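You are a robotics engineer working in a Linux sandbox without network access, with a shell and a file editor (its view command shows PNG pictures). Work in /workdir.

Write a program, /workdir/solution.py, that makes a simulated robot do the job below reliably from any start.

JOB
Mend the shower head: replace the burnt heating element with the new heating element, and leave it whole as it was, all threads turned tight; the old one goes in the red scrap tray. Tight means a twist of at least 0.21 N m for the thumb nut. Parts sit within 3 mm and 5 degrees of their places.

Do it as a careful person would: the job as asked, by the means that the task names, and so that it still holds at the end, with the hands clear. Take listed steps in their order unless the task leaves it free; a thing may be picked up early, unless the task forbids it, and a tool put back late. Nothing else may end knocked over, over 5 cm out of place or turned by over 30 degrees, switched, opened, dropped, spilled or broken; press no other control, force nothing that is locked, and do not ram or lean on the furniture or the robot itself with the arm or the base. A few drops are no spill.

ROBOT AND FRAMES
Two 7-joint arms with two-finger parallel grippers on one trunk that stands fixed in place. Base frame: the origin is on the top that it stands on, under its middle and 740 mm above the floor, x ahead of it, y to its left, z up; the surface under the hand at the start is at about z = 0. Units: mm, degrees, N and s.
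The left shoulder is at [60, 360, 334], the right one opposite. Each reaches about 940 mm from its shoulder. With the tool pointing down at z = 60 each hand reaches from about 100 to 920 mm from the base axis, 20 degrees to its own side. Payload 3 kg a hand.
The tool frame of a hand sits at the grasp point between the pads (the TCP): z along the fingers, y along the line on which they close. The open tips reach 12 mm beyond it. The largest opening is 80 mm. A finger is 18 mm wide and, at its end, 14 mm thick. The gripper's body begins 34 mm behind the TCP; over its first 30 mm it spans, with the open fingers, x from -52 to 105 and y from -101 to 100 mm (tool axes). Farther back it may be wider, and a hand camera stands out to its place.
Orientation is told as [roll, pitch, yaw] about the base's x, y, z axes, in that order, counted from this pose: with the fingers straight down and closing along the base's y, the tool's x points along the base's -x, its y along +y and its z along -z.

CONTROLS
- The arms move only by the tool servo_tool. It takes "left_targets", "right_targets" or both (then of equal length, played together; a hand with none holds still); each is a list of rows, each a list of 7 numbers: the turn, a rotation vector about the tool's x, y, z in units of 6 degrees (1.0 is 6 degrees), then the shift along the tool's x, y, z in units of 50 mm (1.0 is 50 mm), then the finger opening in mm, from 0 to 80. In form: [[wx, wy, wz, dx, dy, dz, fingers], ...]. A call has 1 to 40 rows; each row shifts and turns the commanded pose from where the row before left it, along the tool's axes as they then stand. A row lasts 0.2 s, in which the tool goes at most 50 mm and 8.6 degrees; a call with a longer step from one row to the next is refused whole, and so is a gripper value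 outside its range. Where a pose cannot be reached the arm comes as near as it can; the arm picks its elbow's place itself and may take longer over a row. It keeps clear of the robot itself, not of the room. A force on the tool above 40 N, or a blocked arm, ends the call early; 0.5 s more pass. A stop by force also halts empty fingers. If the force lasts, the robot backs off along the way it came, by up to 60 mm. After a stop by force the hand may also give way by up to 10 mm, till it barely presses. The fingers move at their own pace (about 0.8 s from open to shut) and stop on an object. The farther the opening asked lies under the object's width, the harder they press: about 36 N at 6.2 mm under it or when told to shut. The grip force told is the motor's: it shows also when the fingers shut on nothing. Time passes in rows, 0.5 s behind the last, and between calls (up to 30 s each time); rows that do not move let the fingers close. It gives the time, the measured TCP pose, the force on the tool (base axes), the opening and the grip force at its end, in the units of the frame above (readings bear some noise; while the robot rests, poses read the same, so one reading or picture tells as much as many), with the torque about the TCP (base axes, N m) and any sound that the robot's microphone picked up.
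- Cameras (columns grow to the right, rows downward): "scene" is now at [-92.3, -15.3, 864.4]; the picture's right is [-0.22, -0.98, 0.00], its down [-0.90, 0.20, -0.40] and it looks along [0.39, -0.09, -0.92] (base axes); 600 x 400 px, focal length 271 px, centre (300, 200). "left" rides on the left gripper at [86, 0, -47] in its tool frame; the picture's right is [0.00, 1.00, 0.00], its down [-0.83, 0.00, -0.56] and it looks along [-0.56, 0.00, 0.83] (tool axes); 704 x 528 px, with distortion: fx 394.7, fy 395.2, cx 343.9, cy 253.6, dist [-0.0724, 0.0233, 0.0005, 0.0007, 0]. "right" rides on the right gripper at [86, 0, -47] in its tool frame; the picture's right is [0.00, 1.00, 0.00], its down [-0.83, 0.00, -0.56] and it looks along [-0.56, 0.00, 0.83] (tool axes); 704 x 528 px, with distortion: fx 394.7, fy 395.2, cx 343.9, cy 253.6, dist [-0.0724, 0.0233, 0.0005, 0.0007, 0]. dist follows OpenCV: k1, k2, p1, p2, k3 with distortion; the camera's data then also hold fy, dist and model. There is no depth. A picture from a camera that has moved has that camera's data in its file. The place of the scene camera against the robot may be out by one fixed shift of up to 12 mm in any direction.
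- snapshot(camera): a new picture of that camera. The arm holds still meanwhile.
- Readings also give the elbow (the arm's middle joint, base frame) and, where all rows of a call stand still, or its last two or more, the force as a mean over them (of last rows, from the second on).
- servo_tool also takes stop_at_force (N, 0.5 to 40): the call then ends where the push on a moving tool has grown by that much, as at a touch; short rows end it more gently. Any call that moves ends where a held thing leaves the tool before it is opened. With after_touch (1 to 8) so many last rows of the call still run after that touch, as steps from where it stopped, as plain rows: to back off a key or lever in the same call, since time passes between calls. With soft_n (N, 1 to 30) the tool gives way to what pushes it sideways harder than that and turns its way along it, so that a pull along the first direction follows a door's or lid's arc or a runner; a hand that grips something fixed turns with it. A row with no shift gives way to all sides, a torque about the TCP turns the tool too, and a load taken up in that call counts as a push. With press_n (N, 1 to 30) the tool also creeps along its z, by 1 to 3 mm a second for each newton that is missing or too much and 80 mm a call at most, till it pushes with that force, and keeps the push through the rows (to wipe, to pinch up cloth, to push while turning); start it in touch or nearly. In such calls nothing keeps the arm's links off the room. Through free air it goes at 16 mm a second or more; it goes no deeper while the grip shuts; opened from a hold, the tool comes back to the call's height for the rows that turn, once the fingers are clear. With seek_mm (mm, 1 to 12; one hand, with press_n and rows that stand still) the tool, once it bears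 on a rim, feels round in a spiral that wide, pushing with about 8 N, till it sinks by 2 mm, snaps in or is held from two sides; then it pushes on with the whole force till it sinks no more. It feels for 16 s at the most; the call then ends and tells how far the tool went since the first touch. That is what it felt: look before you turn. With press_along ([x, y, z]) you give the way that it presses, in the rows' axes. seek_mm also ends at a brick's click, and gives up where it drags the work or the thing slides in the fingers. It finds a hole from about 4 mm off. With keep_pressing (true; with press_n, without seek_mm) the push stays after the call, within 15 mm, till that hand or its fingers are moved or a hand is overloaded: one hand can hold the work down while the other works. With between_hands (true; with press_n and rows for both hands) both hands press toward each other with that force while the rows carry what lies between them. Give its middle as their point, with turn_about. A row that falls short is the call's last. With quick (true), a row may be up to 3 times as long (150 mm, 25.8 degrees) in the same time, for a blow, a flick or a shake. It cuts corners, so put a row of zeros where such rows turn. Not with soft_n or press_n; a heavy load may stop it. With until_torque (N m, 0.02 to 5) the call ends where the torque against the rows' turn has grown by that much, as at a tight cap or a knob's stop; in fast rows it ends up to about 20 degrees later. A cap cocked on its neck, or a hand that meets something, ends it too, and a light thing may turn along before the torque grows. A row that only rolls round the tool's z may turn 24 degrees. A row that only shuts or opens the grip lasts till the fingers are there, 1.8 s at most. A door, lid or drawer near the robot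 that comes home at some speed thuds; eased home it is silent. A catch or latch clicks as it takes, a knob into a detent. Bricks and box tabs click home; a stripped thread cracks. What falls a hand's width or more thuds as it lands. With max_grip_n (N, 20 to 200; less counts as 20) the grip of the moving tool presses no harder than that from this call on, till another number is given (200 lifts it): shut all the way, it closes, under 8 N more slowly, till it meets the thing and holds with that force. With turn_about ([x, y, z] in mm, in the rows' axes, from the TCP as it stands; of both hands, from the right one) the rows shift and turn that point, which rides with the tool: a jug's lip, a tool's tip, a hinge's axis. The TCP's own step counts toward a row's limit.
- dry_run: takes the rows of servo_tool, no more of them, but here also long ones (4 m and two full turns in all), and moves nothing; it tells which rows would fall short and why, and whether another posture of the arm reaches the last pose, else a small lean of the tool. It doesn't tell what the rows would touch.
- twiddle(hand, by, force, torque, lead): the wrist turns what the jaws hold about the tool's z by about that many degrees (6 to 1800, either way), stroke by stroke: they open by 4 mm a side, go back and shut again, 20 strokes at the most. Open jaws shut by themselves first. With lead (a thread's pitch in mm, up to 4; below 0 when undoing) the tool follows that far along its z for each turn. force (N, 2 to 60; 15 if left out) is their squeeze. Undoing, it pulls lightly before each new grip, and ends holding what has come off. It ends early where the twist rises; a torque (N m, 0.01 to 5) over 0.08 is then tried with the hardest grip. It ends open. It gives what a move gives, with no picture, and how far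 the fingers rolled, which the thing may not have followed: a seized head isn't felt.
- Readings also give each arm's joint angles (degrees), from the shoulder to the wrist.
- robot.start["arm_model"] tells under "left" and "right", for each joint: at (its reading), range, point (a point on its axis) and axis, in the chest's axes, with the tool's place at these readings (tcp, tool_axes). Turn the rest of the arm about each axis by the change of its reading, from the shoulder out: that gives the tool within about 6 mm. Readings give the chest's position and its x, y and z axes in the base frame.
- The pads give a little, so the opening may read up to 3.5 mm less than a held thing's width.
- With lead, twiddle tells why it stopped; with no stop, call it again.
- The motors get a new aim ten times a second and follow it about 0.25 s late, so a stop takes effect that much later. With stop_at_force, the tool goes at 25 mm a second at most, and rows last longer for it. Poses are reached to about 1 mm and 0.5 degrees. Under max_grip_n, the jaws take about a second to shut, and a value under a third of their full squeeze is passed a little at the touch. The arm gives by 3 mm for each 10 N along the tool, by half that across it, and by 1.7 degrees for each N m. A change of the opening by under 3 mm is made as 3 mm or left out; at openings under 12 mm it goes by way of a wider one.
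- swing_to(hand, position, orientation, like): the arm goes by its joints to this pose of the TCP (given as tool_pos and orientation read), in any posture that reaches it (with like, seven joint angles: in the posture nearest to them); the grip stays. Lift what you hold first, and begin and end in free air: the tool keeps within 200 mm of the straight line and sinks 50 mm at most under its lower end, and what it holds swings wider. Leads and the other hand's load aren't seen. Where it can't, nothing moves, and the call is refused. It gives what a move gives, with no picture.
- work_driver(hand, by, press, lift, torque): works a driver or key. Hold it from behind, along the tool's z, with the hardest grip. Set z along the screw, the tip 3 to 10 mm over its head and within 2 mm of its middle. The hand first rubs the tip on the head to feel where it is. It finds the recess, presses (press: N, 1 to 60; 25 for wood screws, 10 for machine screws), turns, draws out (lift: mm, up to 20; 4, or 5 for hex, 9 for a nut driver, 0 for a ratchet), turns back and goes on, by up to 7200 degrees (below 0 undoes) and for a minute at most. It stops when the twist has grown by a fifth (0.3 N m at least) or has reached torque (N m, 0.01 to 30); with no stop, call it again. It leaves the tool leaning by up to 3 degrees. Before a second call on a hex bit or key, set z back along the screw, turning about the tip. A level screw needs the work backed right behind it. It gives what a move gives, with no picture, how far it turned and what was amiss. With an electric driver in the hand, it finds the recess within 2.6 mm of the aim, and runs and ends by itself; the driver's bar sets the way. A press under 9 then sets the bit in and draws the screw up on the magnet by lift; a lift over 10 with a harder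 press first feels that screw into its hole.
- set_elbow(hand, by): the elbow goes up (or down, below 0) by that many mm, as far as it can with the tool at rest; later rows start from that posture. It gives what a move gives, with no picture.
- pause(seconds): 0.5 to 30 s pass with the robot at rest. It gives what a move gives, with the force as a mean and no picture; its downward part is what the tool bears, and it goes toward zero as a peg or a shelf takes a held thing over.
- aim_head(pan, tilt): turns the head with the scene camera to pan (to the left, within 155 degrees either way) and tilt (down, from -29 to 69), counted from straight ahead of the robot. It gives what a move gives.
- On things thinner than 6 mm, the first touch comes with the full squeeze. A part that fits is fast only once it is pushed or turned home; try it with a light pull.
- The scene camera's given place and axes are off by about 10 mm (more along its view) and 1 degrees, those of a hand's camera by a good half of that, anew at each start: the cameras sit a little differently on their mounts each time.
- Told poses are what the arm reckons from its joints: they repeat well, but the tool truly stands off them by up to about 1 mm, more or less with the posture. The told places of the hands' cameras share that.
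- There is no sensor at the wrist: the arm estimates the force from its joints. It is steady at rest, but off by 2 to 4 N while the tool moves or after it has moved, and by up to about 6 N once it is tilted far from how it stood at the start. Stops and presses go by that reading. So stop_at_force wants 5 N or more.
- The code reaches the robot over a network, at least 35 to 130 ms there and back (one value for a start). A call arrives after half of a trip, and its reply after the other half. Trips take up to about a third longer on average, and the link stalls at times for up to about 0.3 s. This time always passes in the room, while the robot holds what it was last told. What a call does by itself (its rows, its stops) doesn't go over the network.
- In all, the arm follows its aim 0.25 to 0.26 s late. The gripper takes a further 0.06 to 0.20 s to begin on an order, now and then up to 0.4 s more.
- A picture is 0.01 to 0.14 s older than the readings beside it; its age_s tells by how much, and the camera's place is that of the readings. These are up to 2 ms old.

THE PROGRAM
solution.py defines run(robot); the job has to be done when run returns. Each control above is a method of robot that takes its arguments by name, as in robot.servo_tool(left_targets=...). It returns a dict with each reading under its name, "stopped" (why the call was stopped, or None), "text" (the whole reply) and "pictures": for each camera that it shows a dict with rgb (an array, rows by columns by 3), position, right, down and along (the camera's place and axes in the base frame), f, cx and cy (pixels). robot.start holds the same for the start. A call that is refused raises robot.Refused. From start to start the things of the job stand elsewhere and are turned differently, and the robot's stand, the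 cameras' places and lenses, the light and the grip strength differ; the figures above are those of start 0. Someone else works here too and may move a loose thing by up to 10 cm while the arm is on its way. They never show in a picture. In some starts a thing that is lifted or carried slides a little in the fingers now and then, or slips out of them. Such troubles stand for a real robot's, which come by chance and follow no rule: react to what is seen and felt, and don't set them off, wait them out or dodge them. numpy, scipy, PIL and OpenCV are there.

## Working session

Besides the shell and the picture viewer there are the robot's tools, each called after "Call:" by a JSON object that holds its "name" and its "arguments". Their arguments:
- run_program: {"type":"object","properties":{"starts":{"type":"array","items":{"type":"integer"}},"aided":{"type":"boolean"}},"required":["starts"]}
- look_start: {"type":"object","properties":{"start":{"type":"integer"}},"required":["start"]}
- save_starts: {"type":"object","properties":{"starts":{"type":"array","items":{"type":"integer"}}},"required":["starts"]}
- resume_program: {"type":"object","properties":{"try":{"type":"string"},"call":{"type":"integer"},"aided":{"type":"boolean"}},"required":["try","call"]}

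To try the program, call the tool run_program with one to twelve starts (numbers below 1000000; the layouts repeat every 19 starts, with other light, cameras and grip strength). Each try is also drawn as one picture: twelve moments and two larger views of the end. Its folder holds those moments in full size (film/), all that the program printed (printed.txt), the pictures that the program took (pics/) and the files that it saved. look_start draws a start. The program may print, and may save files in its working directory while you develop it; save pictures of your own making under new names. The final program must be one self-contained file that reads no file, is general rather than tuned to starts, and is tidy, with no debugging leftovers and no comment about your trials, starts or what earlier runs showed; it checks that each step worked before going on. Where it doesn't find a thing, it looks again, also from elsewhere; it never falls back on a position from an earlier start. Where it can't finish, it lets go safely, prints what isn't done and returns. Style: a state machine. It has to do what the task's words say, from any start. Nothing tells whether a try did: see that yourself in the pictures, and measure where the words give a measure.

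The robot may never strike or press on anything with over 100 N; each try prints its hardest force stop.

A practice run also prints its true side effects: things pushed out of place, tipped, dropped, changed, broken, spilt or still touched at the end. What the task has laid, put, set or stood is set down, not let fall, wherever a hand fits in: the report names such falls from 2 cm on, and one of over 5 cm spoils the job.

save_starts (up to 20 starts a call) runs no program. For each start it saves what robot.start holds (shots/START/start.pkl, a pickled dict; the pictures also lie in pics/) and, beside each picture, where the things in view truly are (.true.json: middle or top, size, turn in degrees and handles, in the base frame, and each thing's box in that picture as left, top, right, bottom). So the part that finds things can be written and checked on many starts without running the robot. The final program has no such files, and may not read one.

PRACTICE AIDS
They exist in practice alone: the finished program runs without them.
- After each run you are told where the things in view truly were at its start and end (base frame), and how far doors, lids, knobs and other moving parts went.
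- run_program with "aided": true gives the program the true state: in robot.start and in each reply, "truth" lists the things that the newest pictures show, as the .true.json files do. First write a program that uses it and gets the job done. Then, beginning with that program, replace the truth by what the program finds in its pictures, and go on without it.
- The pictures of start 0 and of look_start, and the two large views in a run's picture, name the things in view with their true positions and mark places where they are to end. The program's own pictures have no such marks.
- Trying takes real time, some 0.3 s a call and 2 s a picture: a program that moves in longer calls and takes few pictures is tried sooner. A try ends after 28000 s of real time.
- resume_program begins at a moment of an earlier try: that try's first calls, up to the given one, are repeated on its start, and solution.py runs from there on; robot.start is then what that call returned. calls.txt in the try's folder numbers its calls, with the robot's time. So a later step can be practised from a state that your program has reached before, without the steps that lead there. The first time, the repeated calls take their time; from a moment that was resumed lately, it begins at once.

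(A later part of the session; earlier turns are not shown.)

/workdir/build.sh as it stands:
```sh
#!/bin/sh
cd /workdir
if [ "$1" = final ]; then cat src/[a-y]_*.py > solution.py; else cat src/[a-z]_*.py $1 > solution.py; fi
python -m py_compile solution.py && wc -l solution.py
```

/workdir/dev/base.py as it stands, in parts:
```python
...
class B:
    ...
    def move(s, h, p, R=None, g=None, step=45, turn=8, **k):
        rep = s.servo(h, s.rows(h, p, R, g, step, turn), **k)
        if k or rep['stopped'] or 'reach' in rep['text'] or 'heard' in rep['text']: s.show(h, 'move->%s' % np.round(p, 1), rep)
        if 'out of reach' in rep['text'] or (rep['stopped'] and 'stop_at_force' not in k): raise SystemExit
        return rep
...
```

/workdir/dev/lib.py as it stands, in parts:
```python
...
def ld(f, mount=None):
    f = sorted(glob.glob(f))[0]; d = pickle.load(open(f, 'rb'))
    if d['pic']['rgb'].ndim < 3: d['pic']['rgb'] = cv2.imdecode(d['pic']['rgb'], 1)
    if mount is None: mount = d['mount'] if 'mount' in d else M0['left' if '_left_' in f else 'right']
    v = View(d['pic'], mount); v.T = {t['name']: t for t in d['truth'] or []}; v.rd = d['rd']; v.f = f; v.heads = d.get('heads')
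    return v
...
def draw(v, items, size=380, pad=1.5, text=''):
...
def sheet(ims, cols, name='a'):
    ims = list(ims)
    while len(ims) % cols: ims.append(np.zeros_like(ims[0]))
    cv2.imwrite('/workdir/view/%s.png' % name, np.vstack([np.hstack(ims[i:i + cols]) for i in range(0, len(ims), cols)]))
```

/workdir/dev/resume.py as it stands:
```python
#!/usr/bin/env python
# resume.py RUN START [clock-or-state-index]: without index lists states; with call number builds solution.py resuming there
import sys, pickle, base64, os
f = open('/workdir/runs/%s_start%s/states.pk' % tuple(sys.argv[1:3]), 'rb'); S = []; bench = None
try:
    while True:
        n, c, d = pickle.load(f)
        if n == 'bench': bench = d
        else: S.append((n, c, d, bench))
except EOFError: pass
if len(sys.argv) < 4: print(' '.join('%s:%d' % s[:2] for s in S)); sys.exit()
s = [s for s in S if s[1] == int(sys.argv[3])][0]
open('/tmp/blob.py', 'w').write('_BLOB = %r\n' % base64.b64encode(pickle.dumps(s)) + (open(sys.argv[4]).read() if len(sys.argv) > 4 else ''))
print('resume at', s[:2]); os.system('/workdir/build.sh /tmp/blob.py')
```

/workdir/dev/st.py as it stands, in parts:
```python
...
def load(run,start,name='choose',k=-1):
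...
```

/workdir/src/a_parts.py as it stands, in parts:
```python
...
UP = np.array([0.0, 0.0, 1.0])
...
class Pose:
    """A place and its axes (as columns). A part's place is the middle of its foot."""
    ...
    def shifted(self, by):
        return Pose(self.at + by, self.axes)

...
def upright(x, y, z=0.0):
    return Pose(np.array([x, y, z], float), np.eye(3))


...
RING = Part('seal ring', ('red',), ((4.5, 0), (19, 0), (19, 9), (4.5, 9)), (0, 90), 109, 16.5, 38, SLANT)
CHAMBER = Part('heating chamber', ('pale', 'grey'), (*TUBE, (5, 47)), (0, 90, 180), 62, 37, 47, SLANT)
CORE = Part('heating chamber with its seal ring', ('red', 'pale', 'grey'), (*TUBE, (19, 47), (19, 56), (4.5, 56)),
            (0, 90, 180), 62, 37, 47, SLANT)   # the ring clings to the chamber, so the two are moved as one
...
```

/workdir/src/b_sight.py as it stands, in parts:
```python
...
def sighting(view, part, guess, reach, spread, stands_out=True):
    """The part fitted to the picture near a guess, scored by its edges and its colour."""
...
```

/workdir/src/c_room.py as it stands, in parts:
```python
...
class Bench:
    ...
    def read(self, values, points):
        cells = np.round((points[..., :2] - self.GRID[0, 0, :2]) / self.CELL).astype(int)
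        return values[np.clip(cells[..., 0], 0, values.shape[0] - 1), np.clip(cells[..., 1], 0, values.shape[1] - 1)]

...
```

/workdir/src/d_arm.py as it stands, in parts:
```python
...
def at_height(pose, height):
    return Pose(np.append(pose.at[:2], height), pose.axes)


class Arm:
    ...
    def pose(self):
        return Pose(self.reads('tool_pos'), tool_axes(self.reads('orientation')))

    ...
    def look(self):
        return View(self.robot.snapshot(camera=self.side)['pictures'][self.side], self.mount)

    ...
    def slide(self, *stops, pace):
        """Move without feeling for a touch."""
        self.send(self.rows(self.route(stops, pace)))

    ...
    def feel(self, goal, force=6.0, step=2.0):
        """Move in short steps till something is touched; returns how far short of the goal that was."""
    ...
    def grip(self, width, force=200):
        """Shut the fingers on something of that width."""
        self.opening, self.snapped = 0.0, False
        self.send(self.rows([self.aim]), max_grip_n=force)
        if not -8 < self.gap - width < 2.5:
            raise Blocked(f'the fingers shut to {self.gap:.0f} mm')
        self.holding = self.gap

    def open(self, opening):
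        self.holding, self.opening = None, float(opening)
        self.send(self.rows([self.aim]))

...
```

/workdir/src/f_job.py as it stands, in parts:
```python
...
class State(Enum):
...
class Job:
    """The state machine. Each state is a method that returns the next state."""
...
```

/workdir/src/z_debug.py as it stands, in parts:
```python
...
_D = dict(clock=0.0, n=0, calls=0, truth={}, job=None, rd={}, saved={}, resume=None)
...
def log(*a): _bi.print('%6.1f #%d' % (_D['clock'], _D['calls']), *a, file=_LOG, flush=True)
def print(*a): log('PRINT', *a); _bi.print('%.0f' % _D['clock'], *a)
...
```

View /workdir/view/a.png

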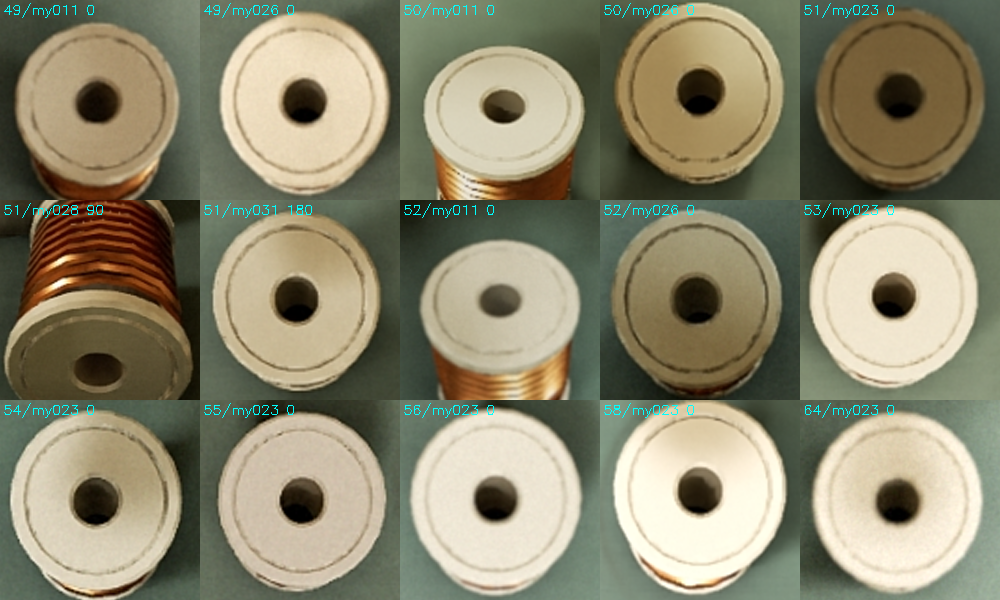

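```bash
cd /workdir; dev/lg 061 54 466 580 | grep -v swing | head -50; for d in runs/061_start*; do echo $d; awk '/FIT heating chamber/{f=1} f&&/LET_GO/{f=0} f' $d/log.txt | grep -E "stop_at_force|seek" | sed -e 's/.* p \[\([^]]*\)\].*gap \([0-9.]*\)/\1 \2/' | cut -c1-100; done
```

```text
 467.6 #241 l 9 p [220.6,-10.9,226.5] o [0.3,47.0,-41.4] F [-0.1,-0.6,-1.0] Tz 0.07 gap 45.8 
 467.6 #241 FIT core
 469.0 #242 l 4 p [219.6,-10.6,222.7] o [0.2,47.1,-41.4] F [-0.4,-0.2,-0.6] Tz 0.08 gap 45.8 
 477.0 #243 l 40 {'saf': 6.0} p [219.9,-10.9,151.0] o [0.2,47.1,-41.4] F [0.0,0.9,0.2] Tz 0.31 gap 45.8 
 483.9 #244 l 3 {'press_n': 8,'seek_mm': 4} p [220.3,-10.9,106.6] o [-0.3,48.3,-41.9] F [-0.4,1.4,1.4] Tz 0.27 gap 45.8 the left tool went since the first touch: [0.6,0.2,-44.4] / stopped in row 3 (left hand): 
 485.3 #245 l 4 p [220.2,-10.5,108.3] o [0.2,47.2,-41.6] F [-1.0,0.0,-0.7] Tz 0.15 gap 45.8 
 486.5 #246 l 9 {'saf': 6.0} p [220.4,-10.8,106.8] o [0.2,47.2,-41.6] F [-1.5,0.0,0.7] Tz 0.25 gap 45.8 
 503.7 #247 l 3 {'press_n': 8,'seek_mm': 4} p [220.7,-11.6,106.5] o [0.1,48.0,-41.0] F [-3.5,13.9,12.0] Tz 0.25 gap 45.8 the left tool went since the first touch: [0.2,-0.9,-0.2]
 505.9 #248 l 8 p [220.9,-11.7,122.9] o [-0.5,46.9,-42.0] F [0.5,9.0,-3.9] Tz 0.06 gap 45.8 
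 507.0 #249 l 18 {'saf': 6.0} p [220.9,-11.7,122.6] o [-0.6,46.8,-42.0] F [0.6,4.3,-1.1] Tz 0.3 gap 45.8 
 525.2 #250 l 3 {'press_n': 8,'seek_mm': 4} p [220.1,-10.9,106.4] o [0.1,47.3,-41.4] F [0.8,0.9,0.7] Tz 0.32 gap 45.8 the left tool went since the first touch: [-0.6,0.5,-0.5] / stopped in row 3 (left hand): it
 526.6 #251 l 4 p [220.1,-10.8,108.4] o [0.1,47.3,-41.4] F [0.3,0.8,-0.2] Tz 0.31 gap 45.8 
 527.7 #252 l 9 {'saf': 6.0} p [220.1,-11.1,106.3] o [0.1,47.4,-41.4] F [-0.1,0.5,0.6] Tz 0.3 gap 45.8 
 527.7 #252 LET_GO core
 529.1 #253 l 1 p [220.1,-11.1,106.2] o [0.1,47.4,-41.4] F [-0.2,0.6,0.2] Tz 0.31 gap 63.7 
 530.9 #254 l 6 p [219.9,-11.2,181.3] o [0.1,47.1,-41.4] F [-1.0,0.5,-0.8] Tz 0.23 gap 63.7 
 530.9 #255 best ts seal ring [219.2 -10.4 90.6] lean 0 0.75 | [325.8 34.9 23.5] lean 90 0.48 TRUE [220.0,-11.0,86.0] foot 62.0 tilt 0
 530.9 #255 LOOK_ROUND core
 533.1 #257 l 4 p [220.3,-11.3,225.4] o [0.1,47.1,-41.4] F [-0.3,0.0,0.6] Tz 0.18 gap 63.7 
 536.7 #259 l 15 p [380.5,360.5,540.3] o [0.0,-0.2,-0.1] F [1.5,-0.4,-1.9] Tz 0.02 gap 79.8 
 537.6 #261 CHOOSE 
 537.6 #262 move filter screen ROD right [170.3 199.4 19.3] [ 47. -75.] -> [219.3 -9.9 137.3] [47. 0.] cost 261 cpu 0.1
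 537.6 #262 APPROACH filter screen
 544.5 #263 r 28 p [167.9,196.8,92.1] o [0.0,47.0,4.3] F [2.3,1.2,-2.0] Tz 0.09 gap 41.1 
 544.5 #264 best ilter screen [170.3 199.4 8. ] lean 0 1.15 | [171.2 199.2 8. ] lean 180 0.86 TRUE [171.0,200.0,8.0] foot 0.0 tilt 0
 544.5 #264 GRASP filter screen
 548.5 #265 r 16 {'saf': 10} p [170.3,198.5,29.3] o [-0.1,47.0,3.7] F [0.9,2.3,-1.4] Tz 0.09 gap 41.1 
 550.3 #266 r 6 {'saf': 10} p [170.5,198.0,18.9] o [-0.1,47.0,3.7] F [2.0,2.5,-1.8] Tz 0.37 gap 41.1 
 551.4 #267 r 1 {'max_grip_n': 200} p [170.5,198.0,18.9] o [-0.1,47.0,3.7] F [2.0,2.4,-1.5] Tz 0.37 gap 22.6 
 551.4 #267 CARRY filter screen
 553.2 #268 r 6 p [170.0,198.5,30.9] o [-0.1,47.0,3.8] F [0.6,1.8,-1.8] Tz -0.03 gap 22.6 
 556.0 #269 r 11 p [169.6,198.7,209.2] o [-0.1,47.0,3.7] F [1.4,1.3,-1.7] Tz 0.05 gap 22.6 
 558.6 #270 r 10 p [219.9,-11.0,210.1] o [0.1,47.1,65.6] F [1.1,2.9,-0.9] Tz 0.02 gap 22.6 
 558.6 #270 FIT filter screen
 559.9 #271 r 4 p [218.9,-9.8,205.2] o [0.1,47.1,65.6] F [0.7,1.5,-0.8] Tz -0.01 gap 22.6 
 564.2 #272 r 38 {'saf': 6.0} p [219.3,-9.8,171.8] o [0.1,47.1,65.5] F [2.1,2.0,-0.2] Tz 0.01 gap 22.6 
 572.1 #273 r 3 {'press_n': 8,'seek_mm': 4} p [220.2,-11.1,130.2] o [0.1,47.1,65.6] F [0.3,0.9,-0.7] Tz 0.23 gap 22.6 the right tool went since the first touch: [1.0,-1.3,-41.7] / stopped in row 3 (right hand):
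 573.5 #274 r 4 p [220.2,-11.1,132.0] o [0.1,47.1,65.5] F [0.7,0.1,-1.3] Tz 0.07 gap 22.6 
 574.5 #275 r 2 {'saf': 6.0} p [220.1,-11.1,130.0] o [0.1,47.1,65.6] F [-0.9,-0.2,2.5] Tz 0.2 gap 22.6 
 574.5 #275 LET_GO filter screen
 575.5 #276 r 1 p [219.9,-11.1,129.1] o [0.1,47.1,65.6] F [0.0,0.8,-0.6] Tz 0.11 gap 40.6 
 577.2 #277 r 6 p [219.6,-10.8,204.3] o [0.2,47.1,65.6] F [0.9,0.6,0.0] Tz -0.16 gap 40.6 
 577.2 #278 best ilter screen [219.1 -11.7 128.8] lean 1 0.98 | [218.3 -12.6 134.8] lean 1 0.89 TRUE [220.0,-11.0,117.0] foot 109.0 tilt 0
 577.2 #278 LOOK_ROUND filter screen
 578.9 #280 r 4 p [219.9,-11.2,224.5] o [0.1,47.1,65.6] F [0.1,2.0,-0.9] Tz -0.04 gap 40.6 
runs/061_start49
220.1, 138.9, 146.9 45.9 
220.1, 139.2, 99.2 45.9 
runs/061_start50
271.0, -211.3, 169.9 46.2 
270.2, -210.6, 143.8 46.2 the right tool went since the first touch: [-0.7, 0.9, -26.0] / stopped in
270.4, -210.5, 143.8 46.2 
270.6, -209.8, 99.4 46.2 the right tool went since the first touch: [0.2, 0.8, -44.4] / stopped in r
270.4, -209.6, 99.5 46.2 
runs/061_start51
269.9, -10.3, 140.6 46.3 
269.8, -10.6, 99.0 46.4 
runs/061_start52
270.6, -10.6, 146.6 46.4 
270.6, -10.4, 143.2 46.4 
270.9, -10.5, 98.7 46.0 the right tool went since the first touch: [0.0, 0.0, -0.4]
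270.7, -10.7, 98.9 46.0 
runs/061_start53
269.8, -109.2, 169.1 46.5 
270.6, -109.4, 99.6 46.5 the right tool went since the first touch: [0.4, -0.3, -44.3] / stopped in 
270.4, -109.7, 99.3 46.5 
runs/061_start54
219.9, -10.9, 151.0 45.8 
220.3, -10.9, 106.6 45.8 the left tool went since the first touch: [0.6, 0.2, -44.4] / stopped in ro
220.4, -10.8, 106.8 45.8 
220.7, -11.6, 106.5 45.8 the left tool went since the first touch: [0.2, -0.9, -0.2]
220.9, -11.7, 122.6 45.8 
220.1, -10.9, 106.4 45.8 the left tool went since the first touch: [-0.6, 0.5, -0.5] / stopped in ro
220.1, -11.1, 106.3 45.8 
runs/061_start55
270.2, 40.0, 140.6 46.1 
270.5, 39.8, 99.3 46.1 
runs/061_start56
269.4, -9.4, 141.1 46.0 
269.2, -10.6, 99.5 46.0 
runs/061_start58
270.4, 90.5, 146.5 45.8 
270.2, 90.6, 143.9 45.8 
270.1, 89.8, 99.4 45.8 the left tool went since the first touch: [-0.1, -0.6, -44.5] / stopped in ro
270.3, 89.7, 99.6 45.8 
runs/061_start64
270.8, 90.8, 156.3 45.8 
271.2, 92.0, 99.1 45.8 the right tool went since the first touch: [0.0, 1.1, -44.5] / stopped in row
271.4, 90.8, 98.9 45.8 
runs/061_start68
219.5, 139.7, 168.9 46.0 
220.1, 140.1, 99.4 45.9 the left tool went since the first touch: [0.8, 0.5, -44.4] / stopped in row
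220.4, 140.0, 99.2 45.9 
runs/061_start71
269.9, -9.6, 144.2 46.2 
270.1, -9.3, 99.6 46.1 the right tool went since the first touch: [0.0, 0.3, -44.5] / stopped in row
270.1, -9.4, 99.8 46.1 
```

```bash
cd /workdir; cat > /tmp/p.py <<'E'
_fit=Job.fit
def fit(self):
    arm=self.move.arm
    v=arm.look(); log('truth',[(t['name'],t['centre'],t['tilt']) for t in _D['truth'].values()])
    home=self.move.release
    for z in (185,172,166,160,152):
        arm.feel(at_height(home,z)); v=arm.look(); log('truth',[(t['name'],t['centre'],t['tilt']) for t in _D['truth'].values()])
    return State.END
Job.fit=fit
E
python dev/resume.py 061 54 241 /tmp/p.py; sed -n 238,243p runs/061_start54/calls.txt | cut -c1-150
```

```text
1714 solution.py
resume at ('fit', 241)
238 460.7 s servo_tool
239 462.5 s servo_tool
240 465.3 s servo_tool
241 467.6 s servo_tool
242 469.0 s servo_tool
243 477.0 s servo_tool
```

Call:
{"name": "resume_program", "arguments": {"try": "061_start54", "call": 241, "aided": true}}

```text
start 54: the program ran to its end; ended at 468 s after 1 calls; force stops 0; side effects: du chamber is still touched; picture: runs/062_start54/film.png
truly, at the start (base frame, mm): heating element middle [296.0, 148.0, 21.0], turned 115.0 degrees; spray head middle [220.0, -10.0, 120.0], turned -90.0 degrees; thumb nut middle [220.0, -10.0, 158.0], turned -90.0 degrees; end cap middle [220.0, -10.0, 175.0], turned -90.0 degrees; scrap top [270.0, -310.0, 4.0], turned -90.0 degrees; putty tin middle [590.0, -530.0, 146.0], turned -90.0 degrees; shower leaflet middle [575.0, -4.0, 133.0], turned -86.0 degrees; washer tin middle [590.0, 450.0, 159.0], turned -90.0 degrees
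truly, at the end (base frame, mm): heating element middle [220.0, -10.0, 83.0], turned 80.0 degrees; heating chamber middle [220.0, -10.0, 205.0], turned -93.0 degrees; seal ring middle [222.0, -7.0, 233.0], turned -107.0 degrees; filter screen middle [171.0, 200.0, 8.0], turned -152.0 degrees; spray head middle [90.0, -160.0, 32.0], turned -110.0 degrees; thumb nut middle [370.0, -221.0, 6.0], turned 96.0 degrees; end cap middle [309.0, 260.0, 9.0], turned -117.0 degrees; burnt heating element middle [265.0, -306.0, 25.0], turned -8.0 degrees; scrap top [270.0, -310.0, 4.0], turned -90.0 degrees; red scrap tray middle [270.0, -310.0, 14.0], turned -90.0 degrees; shower leaflet middle [575.0, -4.0, 133.0], turned -86.0 degrees
0 Traceback (most recent call last):
  File "solution.py", line 1702, in run
    job, _D['resume'] = _load(_Spy(robot), _BLOB); job.run()
                                                   ~~~~~~~^^
  File "solution.py", line 1239, in run
    state = getattr(self, state.name.lower())()
  File "solution.py", line 1709, in fit
    v=arm.look(); log('truth',[(t['name'],t['centre'],t['tilt']) for t in _D['truth'].values()])
  File "solution.py", line 668, in look
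    return View(self.robot.snapshot(camera=self.side)['pictures'][self.side], self.mount)
                ~~~~~~~~~~~~~~~~~~~^^^^^^^^^^^^^^^^^^
  File "solution.py", line 1633, in call
    mount = job.scene_mount if cam == 'scene' else job.arms[cam == 'right'].mount
                                                   ^^^^^^^^
AttributeError: 'NoneType' object has no attribute 'arms'
```

```bash
cd /workdir; ls runs | grep -E "^01[0-3]"; for d in runs/011_* runs/012_*; do echo == $d; ls $d | head -30 | tr '\n' ' '; echo; grep -n -i -E "ring|heard" $d/printed.txt | cut -c1-260 | head -30; done
```

```text
010_start0
011_start0
012_start0
013_start0
== runs/011_start0
calls.txt film film.png my01_right_filter_over.pkl my02_right_filter_at.pkl my03_right_filter_held.pkl my04_right_filter_up.pkl my05_right_filter_parked.pkl my06_right_seal_over.pkl my07_right_seal_at.pkl my08_right_seal_held.pkl my09_right_seal_up.pkl pics printed.txt solution.py 
10:   TRUE seal ring [269.0, 39.0, 238.0] [38.0, 38.0, 9.0] yaw -92.0 tilt 1 [233.0, 242.0]
== runs/012_start0
calls.txt film film.png my01_right_lift.pkl my02_right_lift.pkl my03_right_shaken.pkl my04_right_parked.pkl my05_right_burnt_over.pkl my06_right_burnt_at.pkl my07_right_burnt_held.pkl my08_right_burnt_up.pkl my09_right_burnt_parked.pkl my10_right_empty.pkl pics printed.txt solution.py 
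2:   TRUE seal ring [310.0, -529.0, 63.0] [38.0, 38.0, 9.0] yaw 168.0 tilt 1 [59.0, 68.0]
4:   TRUE seal ring [310.0, -529.0, 63.0] [38.0, 38.0, 9.0] yaw 168.0 tilt 1 [58.0, 68.0]
10:   TRUE seal ring [310.0, -530.0, 63.0] [38.0, 38.0, 9.0] yaw 168.0 tilt 1 [58.0, 68.0]
16:   TRUE seal ring [311.0, -530.0, 52.0] [38.0, 38.0, 9.0] yaw 168.0 tilt 0 [47.0, 56.0]
```

```bash
cd /workdir; cut -c1-200 runs/011_start0/printed.txt; tail -30 runs/011_start0/solution.py; echo ======; cut -c1-200 runs/012_start0/printed.txt | head -24;  tail -32 runs/012_start0/solution.py
```

```text
move->[270.  40. 137.] | t 317.8 p [269.6, 40.7, 136.9] o [0.3, 46.9, 62.4] F [-0.6, 1.0, -0.4] T [0.27, -0.07, 0.21] gap 49.9 gf 0.0 
fingers 0 | t 319.1 p [270.0, 40.6, 137.0] o [0.3, 46.8, 62.4] F [-0.3, 0.8, -0.4] T [0.26, -0.08, 0.22] gap 22.6 gf 36.2 
   TRUE filter screen [269.0, 39.0, 239.0] [80.0, 80.0, 16.0] yaw -96.0 tilt 0 [231.0, 248.0]
move->[ 320. -420.   11.] | t 328.2 p [320.8, -420.5, 18.9] o [-0.1, 47.1, -13.2] F [-0.3, -0.1, -2.0] T [0.4, 0.48, 0.03] gap 22.6 gf 36.4 STOP
     stopped in row 5 (right hand): the force on the tool changed by as much as was asked; the commanded pose now l
fingers 50 | t 329.4 p [320.8, -420.6, 18.9] o [-0.1, 47.1, -13.2] F [-0.3, 0.0, -2.4] T [0.36, 0.47, 0.06] gap 49.6 gf 0.1 
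   TRUE filter screen [320.0, -420.0, 8.0] [80.0, 80.0, 16.0] yaw -172.0 tilt 0 [0.0, 16.0]
move->[270.   40.  125.5] | t 338.7 p [270.1, 40.1, 125.6] o [-0.1, 46.9, 62.2] F [-1.7, 0.8, -1.8] T [0.21, -0.23, 0.26] gap 55.6 gf 0.0 
fingers 0 | t 340.6 p [270.1, 39.7, 125.5] o [-0.3, 47.3, 62.1] F [-0.7, 1.0, -0.6] T [0.27, -0.14, 0.16] gap 34.9 gf 17.1 
   TRUE seal ring [269.0, 39.0, 238.0] [38.0, 38.0, 9.0] yaw -92.0 tilt 1 [233.0, 242.0]
move->[ 310.  -530.    24.5] | t 348.9 p [310.3, -529.7, 61.7] o [-0.1, 47.6, -34.2] F [0.2, -1.2, 3.7] T [0.24, 0.21, -0.12] gap 34.6 gf 21.5 STOP
     stops so far: 1, the hardest at 49 N / stopped in row 5 (right hand): the force on the tool passed its limit a
    def take(name, z, P, g, zlow, grip=200):
        R2 = rpy(0, 47, math.degrees(math.atan2(P[1] + 360, P[0] - 60)))
        b.move(h, H + [0,0,220], R, g=g)
        b.snap(h, name + '_over')
        b.move(h, H + [0,0,z + 10], R, step=10)
        b.move(h, H + [0,0,z], R, step=4, stop_at_force=6)
        b.snap(h, name + '_at')
        b.fingers(h, 0, max_grip_n=grip)
        b.snap(h, name + '_held')
        b.move(h, H + [0,0,250], R, step=12)
        b.snap(h, name + '_up')
        b.tr(name)
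        b.move(h, P + [0,0,250], R2)
        b.move(h, P + [0,0,zlow + 8], R2)
        b.move(h, P + [0,0,zlow - 8], R2, step=2.5, stop_at_force=6)
        b.fingers(h, g)
        b.move(h, P + [0,0,110], R2)
        b.snap(h, name + '_parked')
        b.tr(name)
        b.move(h, P + [0,0,220], R2)
    take('filter', 137, np.array([320., -420, 0]), 50, 19)
    take('seal', 125.5, np.array([310., -530, 0]), 56, 16.5, 20)
    take('chamber', 100, np.array([200., -620, 0]), 62, 38)
    take('burnt', 98, np.array([320., -260, 0]), 52, 40)

    b.move(h, H + [0,0,230], R, g=52)
    b.snap(h, 'empty')
    for d in ([.5,0,0],[.5,0,0],[.5,0,0],[-.5,0,0],[-.5,0,0],[0,.5,0],[0,.5,0],[0,-1,0],[0,0,-10],[0,0,-10],[0,0,20],[0,0,0]):
        rep = b.servo(h, [[0,0,0,*(b.rot(h).T @ np.array(d) / 50), 52]])
        print(d, rep[h+'_tool_pos'], rep[h+'_orientation'])
======
   TRUE heating chamber [312.0, -531.0, 24.0] [47.0, 47.0, 47.0] yaw 172.0 tilt 0 [0.0, 47.0]
   TRUE seal ring [310.0, -529.0, 63.0] [38.0, 38.0, 9.0] yaw 168.0 tilt 1 [59.0, 68.0]
   TRUE heating chamber [312.0, -531.0, 24.0] [47.0, 47.0, 47.0] yaw 172.0 tilt 0 [0.0, 47.0]
   TRUE seal ring [310.0, -529.0, 63.0] [38.0, 38.0, 9.0] yaw 168.0 tilt 1 [58.0, 68.0]
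shake | t 362.4 p [309.3, -529.8, 73.1] o [-0.1, 47.5, -34.2] F [-0.6, -0.7, -1.7] T [0.18, 0.27, -0.04] gap 34.6 gf 20.9 
     stops so far: 1, the hardest at 49 N
shake | t 363.8 p [309.7, -529.8, 72.8] o [-0.1, 47.5, -34.2] F [-0.7, -0.5, -1.1] T [0.17, 0.33, -0.05] gap 34.6 gf 21.2 
     stops so far: 1, the hardest at 49 N
   TRUE heating chamber [312.0, -531.0, 24.0] [47.0, 47.0, 47.0] yaw 172.0 tilt 0 [0.0, 47.0]
   TRUE seal ring [310.0, -530.0, 63.0] [38.0, 38.0, 9.0] yaw 168.0 tilt 1 [58.0, 68.0]
move->[ 310.2 -529.7   59.8] | t 366.0 p [310.6, -530.0, 61.8] o [-0.1, 47.6, -34.2] F [-2.0, -1.0, 0.3] T [0.05, 0.16, -0.1] gap 34.6 gf 21.2 STOP
     stops so far: 1, the hardest at 49 N / stopped in row 6 (right hand): the force on the tool changed by as much
fingers 60 | t 367.0 p [310.6, -530.0, 61.7] o [-0.1, 47.6, -34.2] F [-1.9, -0.7, -0.2] T [0.01, 0.12, -0.1] gap 59.7 gf 0.0 
     stops so far: 1, the hardest at 49 N
   TRUE heating chamber [312.0, -532.0, 24.0] [47.0, 47.0, 47.0] yaw 172.0 tilt 0 [0.0, 47.0]
   TRUE seal ring [311.0, -530.0, 52.0] [38.0, 38.0, 9.0] yaw 168.0 tilt 0 [47.0, 56.0]
move->[270.  40.  98.] | t 378.9 p [270.2, 40.0, 97.9] o [0.1, 47.0, 62.7] F [-1.7, -0.1, -0.9] T [0.38, -0.17, 0.1] gap 51.8 gf 0.0 
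     stops so far: 1, the hardest at 49 N
fingers 0 | t 380.7 p [270.2, 40.1, 98.0] o [0.1, 47.0, 62.7] F [-2.0, 0.1, -1.1] T [0.35, -0.17, 0.12] gap 33.0 gf 36.0 
     stops so far: 1, the hardest at 49 N
   TRUE burnt heating element [270.0, 40.0, 236.0] [35.0, 35.0, 42.0] yaw -90.0 tilt 0 [215.0, 257.0]
move->[ 320. -260.   32.] | t 390.4 p [320.1, -260.0, 40.2] o [0.1, 46.9, 21.0] F [-1.7, 0.6, -0.2] T [0.33, 0.03, -0.06] gap 32.9 gf 36.3 STOP
     stops so far: 1, the hardest at 49 N / stopped in row 6 (right hand): the force on the tool changed by as much
fingers 52 | t 392.2 p [320.0, -260.0, 38.8] o [0.0, 46.9, 21.0] F [-0.3, -0.3, -0.8] T [0.37, 0.14, -0.09] gap 51.9 gf 0.0 
    b.move(h, p + [0,0,-2], R2, step=2.5, stop_at_force=6)
    b.fingers(h, 60)
    b.move(h, p + [0,0,60], R2)
    b.snap(h, 'parked'); b.tr('chamber', 'seal')
    b.move(h, p + [0,0,160], R2)
    R = rpy(0, 47, 62.3)
    def take(name, z, P, g, zlow, grip=200):
        R2 = rpy(0, 47, math.degrees(math.atan2(P[1] + 360, P[0] - 60)))
        b.move(h, H + [0,0,220], R, g=g)
        b.snap(h, name + '_over')
        b.move(h, H + [0,0,z + 10], R, step=10)
        b.move(h, H + [0,0,z], R, step=4, stop_at_force=6)
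        b.snap(h, name + '_at')
        b.fingers(h, 0, max_grip_n=grip)
        b.snap(h, name + '_held')
        b.move(h, H + [0,0,250], R, step=12)
        b.snap(h, name + '_up')
        b.tr(name)
        b.move(h, P + [0,0,250], R2)
        b.move(h, P + [0,0,zlow + 8], R2)
        b.move(h, P + [0,0,zlow - 8], R2, step=2.5, stop_at_force=6)
        b.fingers(h, g)
        b.move(h, P + [0,0,110], R2)
        b.snap(h, name + '_parked')
        b.tr(name)
        b.move(h, P + [0,0,220], R2)
    take('burnt', 98, np.array([320., -260, 0]), 52, 40)
    b.move(h, H + [0,0,230], R, g=52)
    b.snap(h, 'empty')
    for d in ([.5,0,0],[.5,0,0],[.5,0,0],[-.5,0,0],[-.5,0,0],[0,.5,0],[0,.5,0],[0,-1,0],[0,0,-10],[0,0,-10],[0,0,20],[0,0,0]):
        rep = b.servo(h, [[0,0,0,*(b.rot(h).T @ np.array(d) / 50), 52]])
        print(d, rep[h+'_tool_pos'], rep[h+'_orientation'])
```

```bash
cd /workdir; grep -n -E "LET_GO heating chamber|FIT heating chamber" runs/061_start55/log.txt; cat > /tmp/p.py <<'E'
def let_go(self):
    _D['job']=self; _D['state']='probe'
    arm=self.move.arm
    def tr(what):
        arm.look(); log(what,[(t['name'],t['centre'],t['tilt']) for t in _D['truth'].values() if t['name'] in('seal ring','heating chamber')])
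    arm.open(64)
    ring=at_height(arm.aim,RING.seat+RING.hold)
    arm.slide(ring,pace=8); arm.grip(38); tr('held')
    arm.slide(ring.shifted(25*UP),pace=4); tr('lifted')
    for force in (6,20,35):
        arm.feel(ring.shifted(-12*UP),force=force,step=1); tr('pressed %d'%force)
        arm.slide(ring.shifted(25*UP),pace=4); tr('lifted')
    arm.feel(ring.shifted(-12*UP),force=6,step=1); arm.open(64); arm.slide(ring.shifted(70*UP),pace=10); tr('end')
    return State.END
Job.let_go=let_go
E
N=$(grep -E "LET_GO heating chamber" runs/061_start55/log.txt | tail -1 | sed 's/.*#\([0-9]*\) .*/\1/'); echo $N; python dev/resume.py 061 55 $N /tmp/p.py
```

```text
204: 333.5 #173 LET_GO heating chamber with its seal ring
288: 457.8 #238 FIT heating chamber with its seal ring
292: 473.1 #241 LET_GO heating chamber with its seal ring
241
1720 solution.py
resume at ('let_go', 241)
```

Call:
{"name": "resume_program", "arguments": {"try": "061_start55", "call": 241, "aided": true}}

```text
start 55: the program ran to its end; ended at 515 s after 22 calls; force stops 0; side effects: none; picture: runs/063_start55/film.png
truly, at the start (base frame, mm): heating element middle [190.0, 199.0, 21.0], turned 161.0 degrees; spray head middle [270.0, 40.0, 120.0], turned -90.0 degrees; thumb nut middle [270.0, 40.0, 158.0], turned -90.0 degrees; end cap middle [270.0, 40.0, 175.0], turned -90.0 degrees; scrap top [320.0, -260.0, 4.0], turned -90.0 degrees; washer tin middle [640.0, 500.0, 159.0], turned -90.0 degrees; shower leaflet middle [563.0, 42.0, 133.0], turned -92.0 degrees; putty tin middle [640.0, -480.0, 146.0], turned -90.0 degrees
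truly, at the end (base frame, mm): heating chamber middle [270.0, 40.0, 86.0], turned -85.0 degrees; seal ring middle [270.0, 40.0, 114.0], turned -83.0 degrees; filter screen middle [329.0, 319.0, 8.0], turned 9.0 degrees; spray head middle [430.0, 520.0, 32.0], turned 1.0 degrees; thumb nut middle [270.0, -140.0, 6.0], turned 150.0 degrees; end cap middle [351.0, -140.0, 9.0], turned -168.0 degrees; burnt heating element middle [307.0, -260.0, 25.0], turned -143.0 degrees; scrap top [320.0, -260.0, 4.0], turned -90.0 degrees; shower leaflet middle [563.0, 42.0, 133.0], turned -92.0 degrees; red scrap tray middle [320.0, -260.0, 14.0], turned -90.0 degrees
```

```bash
cd /workdir; dev/lg 063 55 0 2000 260
```

```text
 474.1 #242 l 1 p [270.7,39.8,99.2] o [0.2,46.7,-46.6] F [0.8,0.0,1.7] Tz -0.12 gap 64.1 
 475.9 #243 l 6 p [270.7,40.2,125.6] o [0.2,46.6,-46.6] F [0.5,-0.3,2.3] Tz -0.11 gap 64.1 
 477.7 #244 l 1 {'max_grip_n': 200} p [270.6,40.3,125.4] o [0.2,46.7,-46.6] F [0.5,-0.3,2.2] Tz -0.11 gap 36.5 
 477.7 #245 held [('heating chamber',[270.0,40.0,85.0],0),('seal ring',[270.0,40.0,113.0],0)]
 480.3 #246 l 9 p [269.7,40.3,150.5] o [0.2,46.6,-46.6] F [0.9,0.2,1.4] Tz -0.15 gap 36.5 
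 480.3 #247 lifted [('heating chamber',[270.0,40.0,86.0],0),('seal ring',[270.0,40.0,139.0],0)]
 486.7 #248 l 38 {'saf': 6} p [270.0,40.8,125.2] o [0.2,46.7,-46.6] F [0.7,0.4,3.3] Tz -0.08 gap 36.5 
 486.7 #249 pressed 6 [('heating chamber',[270.0,40.0,85.0],0),('seal ring',[270.0,41.0,113.0],0)]
 489.3 #250 l 9 p [269.6,40.5,150.0] o [0.2,46.7,-46.6] F [0.3,0.7,1.3] Tz -0.29 gap 36.5 
 489.3 #251 lifted [('heating chamber',[270.0,40.0,86.0],0),('seal ring',[269.0,40.0,138.0],0)]
 496.7 #252 l 38 {'saf': 20} p [269.9,40.8,125.1] o [0.3,46.7,-46.6] F [0.7,0.1,2.7] Tz -0.09 gap 36.5 
 496.7 #253 pressed 20 [('heating chamber',[270.0,40.0,85.0],0),('seal ring',[270.0,41.0,113.0],0)]
 499.3 #254 l 9 p [269.6,40.6,150.1] o [0.3,46.4,-46.6] F [5.1,-1.9,-2.0] Tz -0.12 gap 36.5 
 499.3 #255 lifted [('heating chamber',[270.0,40.0,86.0],0),('seal ring',[269.0,41.0,138.0],0)]
 507.6 #256 l 38 {'saf': 35} p [269.7,40.8,125.6] o [0.2,46.5,-46.6] F [3.2,-0.5,4.2] Tz 0.02 gap 36.5 
 507.6 #257 pressed 35 [('heating chamber',[270.0,40.0,86.0],0),('seal ring',[269.0,41.0,114.0],0)]
 510.1 #258 l 9 p [269.5,40.8,148.0] o [0.1,46.3,-46.7] F [5.1,-4.0,-4.6] Tz 0.08 gap 36.5 
 510.1 #259 lifted [('heating chamber',[270.0,40.0,86.0],0),('seal ring',[269.0,41.0,136.0],0)]
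 511.7 #260 l 38 {'saf': 6} p [269.5,40.8,147.8] o [0.2,46.2,-46.7] F [3.8,-0.5,0.9] Tz 0.06 gap 36.5 
 513.1 #261 l 1 p [269.4,40.6,147.4] o [0.2,46.3,-46.7] F [0.3,2.4,1.6] Tz 0.06 gap 64.3 
 515.1 #262 l 7 p [267.9,42.6,196.2] o [0.1,47.0,-46.7] F [1.5,1.3,1.6] Tz 0.1 gap 64.3 
 515.1 #263 end [('heating chamber',[270.0,40.0,86.0],0),('seal ring',[270.0,40.0,114.0],0)]
```

```bash
cd /workdir; cat > /tmp/p.py <<'E'
def fit(self):
    _D['job']=self; _D['state']='fit'
    arm=self.move.arm
    v=arm.look(); log('truth',[(t['name'],t['centre'],t['tilt']) for t in _D['truth'].values()])
    _pk.dump(((arm.pose @ self.move.in_hand).at,(arm.pose @ self.move.in_hand).axes),open('exp.pk','wb'))
    return State.END
Job.fit=fit
E
python dev/resume.py 061 54 241 /tmp/p.py
```

```text
1712 solution.py
resume at ('fit', 241)
```

Call:
{"name": "resume_program", "arguments": {"try": "061_start54", "call": 241, "aided": true}}

```text
start 54: the program ran to its end; ended at 468 s after 1 calls; force stops 0; side effects: du chamber is still touched; picture: runs/064_start54/film.png
truly, at the start (base frame, mm): heating element middle [296.0, 148.0, 21.0], turned 115.0 degrees; spray head middle [220.0, -10.0, 120.0], turned -90.0 degrees; thumb nut middle [220.0, -10.0, 158.0], turned -90.0 degrees; end cap middle [220.0, -10.0, 175.0], turned -90.0 degrees; scrap top [270.0, -310.0, 4.0], turned -90.0 degrees; putty tin middle [590.0, -530.0, 146.0], turned -90.0 degrees; shower leaflet middle [575.0, -4.0, 133.0], turned -86.0 degrees; washer tin middle [590.0, 450.0, 159.0], turned -90.0 degrees
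truly, at the end (base frame, mm): heating element middle [220.0, -10.0, 83.0], turned 80.0 degrees; heating chamber middle [220.0, -10.0, 205.0], turned -93.0 degrees; seal ring middle [222.0, -7.0, 233.0], turned -107.0 degrees; filter screen middle [171.0, 200.0, 8.0], turned -152.0 degrees; spray head middle [90.0, -160.0, 32.0], turned -110.0 degrees; thumb nut middle [370.0, -221.0, 6.0], turned 96.0 degrees; end cap middle [309.0, 260.0, 9.0], turned -117.0 degrees; burnt heating element middle [265.0, -306.0, 25.0], turned -8.0 degrees; scrap top [270.0, -310.0, 4.0], turned -90.0 degrees; red scrap tray middle [270.0, -310.0, 14.0], turned -90.0 degrees; shower leaflet middle [575.0, -4.0, 133.0], turned -86.0 degrees
0 Traceback (most recent call last):
  File "solution.py", line 1702, in run
    job, _D['resume'] = _load(_Spy(robot), _BLOB); job.run()
                                                   ~~~~~~~^^
  File "solution.py", line 1239, in run
    state = getattr(self, state.name.lower())()
  File "solution.py", line 1709, in fit
    v=arm.look(); log('truth',[(t['name'],t['centre'],t['tilt']) for t in _D['truth'].values()])
                                          ~^^^^^^^^^^
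KeyError: 'centre'
```

```bash
cd /workdir; python dev/resume.py 061 55 238 /tmp/p.py
```

```text
1712 solution.py
resume at ('fit', 238)
```

Call:
{"name": "resume_program", "arguments": {"try": "061_start55", "call": 238, "aided": true}}

```text
start 55: the program ran to its end; ended at 458 s after 1 calls; force stops 0; side effects: du chamber is still touched; picture: runs/065_start55/film.png
truly, at the start (base frame, mm): heating element middle [190.0, 199.0, 21.0], turned 161.0 degrees; spray head middle [270.0, 40.0, 120.0], turned -90.0 degrees; thumb nut middle [270.0, 40.0, 158.0], turned -90.0 degrees; end cap middle [270.0, 40.0, 175.0], turned -90.0 degrees; scrap top [320.0, -260.0, 4.0], turned -90.0 degrees; washer tin middle [640.0, 500.0, 159.0], turned -90.0 degrees; shower leaflet middle [563.0, 42.0, 133.0], turned -92.0 degrees; putty tin middle [640.0, -480.0, 146.0], turned -90.0 degrees
truly, at the end (base frame, mm): heating element middle [270.0, 40.0, 83.0], turned -174.0 degrees; heating chamber middle [270.0, 40.0, 214.0], turned -85.0 degrees; seal ring middle [269.0, 40.0, 242.0], turned -85.0 degrees; filter screen middle [329.0, 319.0, 8.0], turned 9.0 degrees; spray head middle [430.0, 520.0, 32.0], turned 1.0 degrees; thumb nut middle [270.0, -140.0, 6.0], turned 150.0 degrees; end cap middle [351.0, -140.0, 9.0], turned -168.0 degrees; burnt heating element middle [307.0, -260.0, 25.0], turned -143.0 degrees; scrap top [320.0, -260.0, 4.0], turned -90.0 degrees; shower leaflet middle [563.0, 42.0, 133.0], turned -92.0 degrees; red scrap tray middle [320.0, -260.0, 14.0], turned -90.0 degrees
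0 Traceback (most recent call last):
  File "solution.py", line 1702, in run
    job, _D['resume'] = _load(_Spy(robot), _BLOB); job.run()
                                                   ~~~~~~~^^
  File "solution.py", line 1239, in run
    state = getattr(self, state.name.lower())()
  File "solution.py", line 1709, in fit
    v=arm.look(); log('truth',[(t['name'],t['centre'],t['tilt']) for t in _D['truth'].values()])
                                          ~^^^^^^^^^^
KeyError: 'centre'
```

```bash
cd /workdir; cat > /tmp/v.py <<'E'
exec(open('/workdir/dev/lib.py').read())
ims=[]
for d in ('064_start54','065_start55'):
    v=ld('/workdir/runs/%s/my001*'%d); e=Pose(*pickle.load(open('/workdir/runs/%s/exp.pk'%d,'rb')))
    print(e.at,[(t['name'],t['centre']) for t in v.T.values() if t['name'] in('seal ring','heating chamber')])
    on=e@upright(0,0,47)
    S=[sighting(v,RING,on.shifted(-dz*UP),6,(3,3,3,1,1,0)) for dz in (0,4,8,12)]
    for s in S: print('  ring',s.pose.at-on.at,s.pose.lean,s.score)
    s=max(S,key=lambda s:s.score)
    ims.append(draw(v,[(RING,s.pose)],450,2.2))
sheet(ims,2)
E
python /tmp/v.py
```

```text
Traceback (most recent call last):
  File "/tmp/v.py", line 4, in <module>
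    v=ld('/workdir/runs/%s/my001*'%d); e=Pose(*pickle.load(open('/workdir/runs/%s/exp.pk'%d,'rb')))
                                                           ~~~~^^^^^^^^^^^^^^^^^^^^^^^^^^^^^^^^^^
FileNotFoundError: [Errno 2] No such file or directory: '/workdir/runs/064_start54/exp.pk'
```

View /workdir/view/a.png

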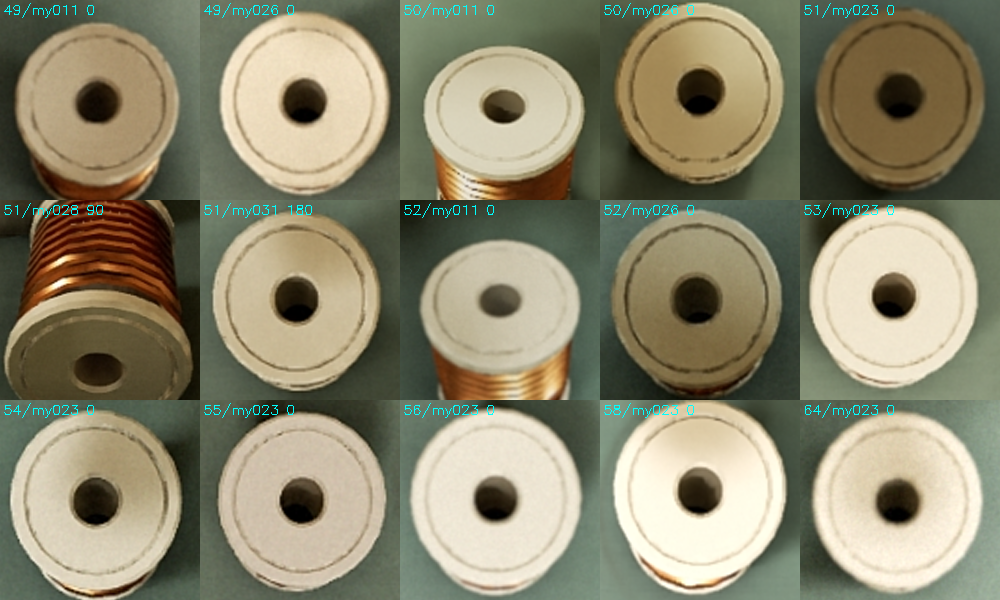

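```bash
cd /workdir; cat > /tmp/v.py <<'E'
exec(open('/workdir/dev/st.py').read())
ims=[]
for d,st,c in (('064_start54',54,241),('065_start55',55,238)):
    job=load('061',st,c,0); e=job.move.arm.pose@job.move.in_hand
    v=ld('/workdir/runs/%s/my001*'%d)
    print(e.at,[(t['name'],t['centre']) for t in v.T.values() if t['name'] in('seal ring','heating chamber')])
    on=e@upright(0,0,47)
    S=[sighting(v,RING,on.shifted(-dz*UP),6,(3,3,3,1,1,0)) for dz in (0,4,8,12)]
    for s in S: print('  ring',s.pose.at-on.at,s.pose.lean,s.score)
    C=[sighting(v,CHAMBER,e.shifted(-dz*UP),3,(2,2,3,1,1,0)) for dz in (0,4,8,12)]
    for s in C: print('  cham',s.pose.at-e.at,s.pose.lean,s.score)
    for s in [sighting(v,CORE,e.shifted(-dz*UP),3,(2,2,3,1,1,0)) for dz in (0,4,8,12)]: print('  core',s.pose.at-e.at,s.pose.lean,s.score)
    s=max(S,key=lambda s:s.score)
    ims.append(draw(v,[(RING,s.pose)],450,2.2))
sheet(ims,2)
E
python /tmp/v.py
```

```text
[220.69 -10.8  189.5 ] [('heating chamber', [220.0, -10.0, 205.0]), ('seal ring', [222.0, -7.0, 233.0])]
  ring [-1.3   5.35 -1.24] 0.2022329579175805 0.6922490217468955
  ring [ 0.6   4.02 -7.7 ] 0.21855065230768606 1.0812687621460304
  ring [ 0.75  3.95 -8.35] 0.17723420203847928 1.0847410009250984
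  ring [ 0.79  4.01 -8.96] 0.20975211510961575 1.1027590189431165
  cham [-1.39  1.51 -1.  ] 0.2279452239248333 0.12671083614423675
  cham [ 1.91  3.04 -5.16] 0.14133881031828088 0.05109411485635554
  cham [ 2.39  3.   -6.7 ] 0.35533645174898587 -0.015040264929397168
  cham [  3.3    2.41 -11.09] 0.2412483562405692 -0.04896586216703244
  core [-1.34  1.53 -1.03] 0.20573441845136436 0.372073483085021
  core [-1.1   2.39 -3.23] 0.2530237402551271 0.35773045611687193
  core [ 1.48  2.86 -8.7 ] 0.27719833670775723 0.3667957866191863
  core [  1.61   3.04 -12.18] 0.24798961007244 0.3611267929620082
[270.45  40.16 190.  ] [('heating chamber', [270.0, 40.0, 214.0]), ('seal ring', [270.0, 40.0, 242.0])]
  ring [-0.6  -1.03 -0.41] 0.17627728262649942 1.0499490349117768
  ring [-0.6  -1.06 -0.63] 0.19224839919681627 1.0648148181261838
  ring [-0.6  -0.77 -9.48] 0.24239049339895288 0.8195606853280748
  ring [ -0.46  -0.94 -11.36] 0.2354363185448975 0.7685748425732672
  cham [ 0.96 -3.02 -1.33] 0.17215173019463362 0.12209645836818508
  cham [ 0.95 -2.87 -3.43] 0.18641473863594746 0.01177303031567603
  cham [ 0.84 -2.98 -8.46] 0.22358121880160192 -0.13258452023577502
  cham [  1.06  -2.6  -12.33] 0.22784340730730537 -0.17509788361214498
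  core [-0.63 -0.85 -0.36] 0.10975903053837616 0.7176957640706039
  core [-0.94 -1.14 -2.2 ] 0.3498298476784734 0.6274361430144891
  core [-0.87 -0.45 -8.8 ] 0.2574095005369042 0.3972442186239994
  core [  0.21  -2.14 -11.86] 0.2517733911598728 0.27633753529814786
```

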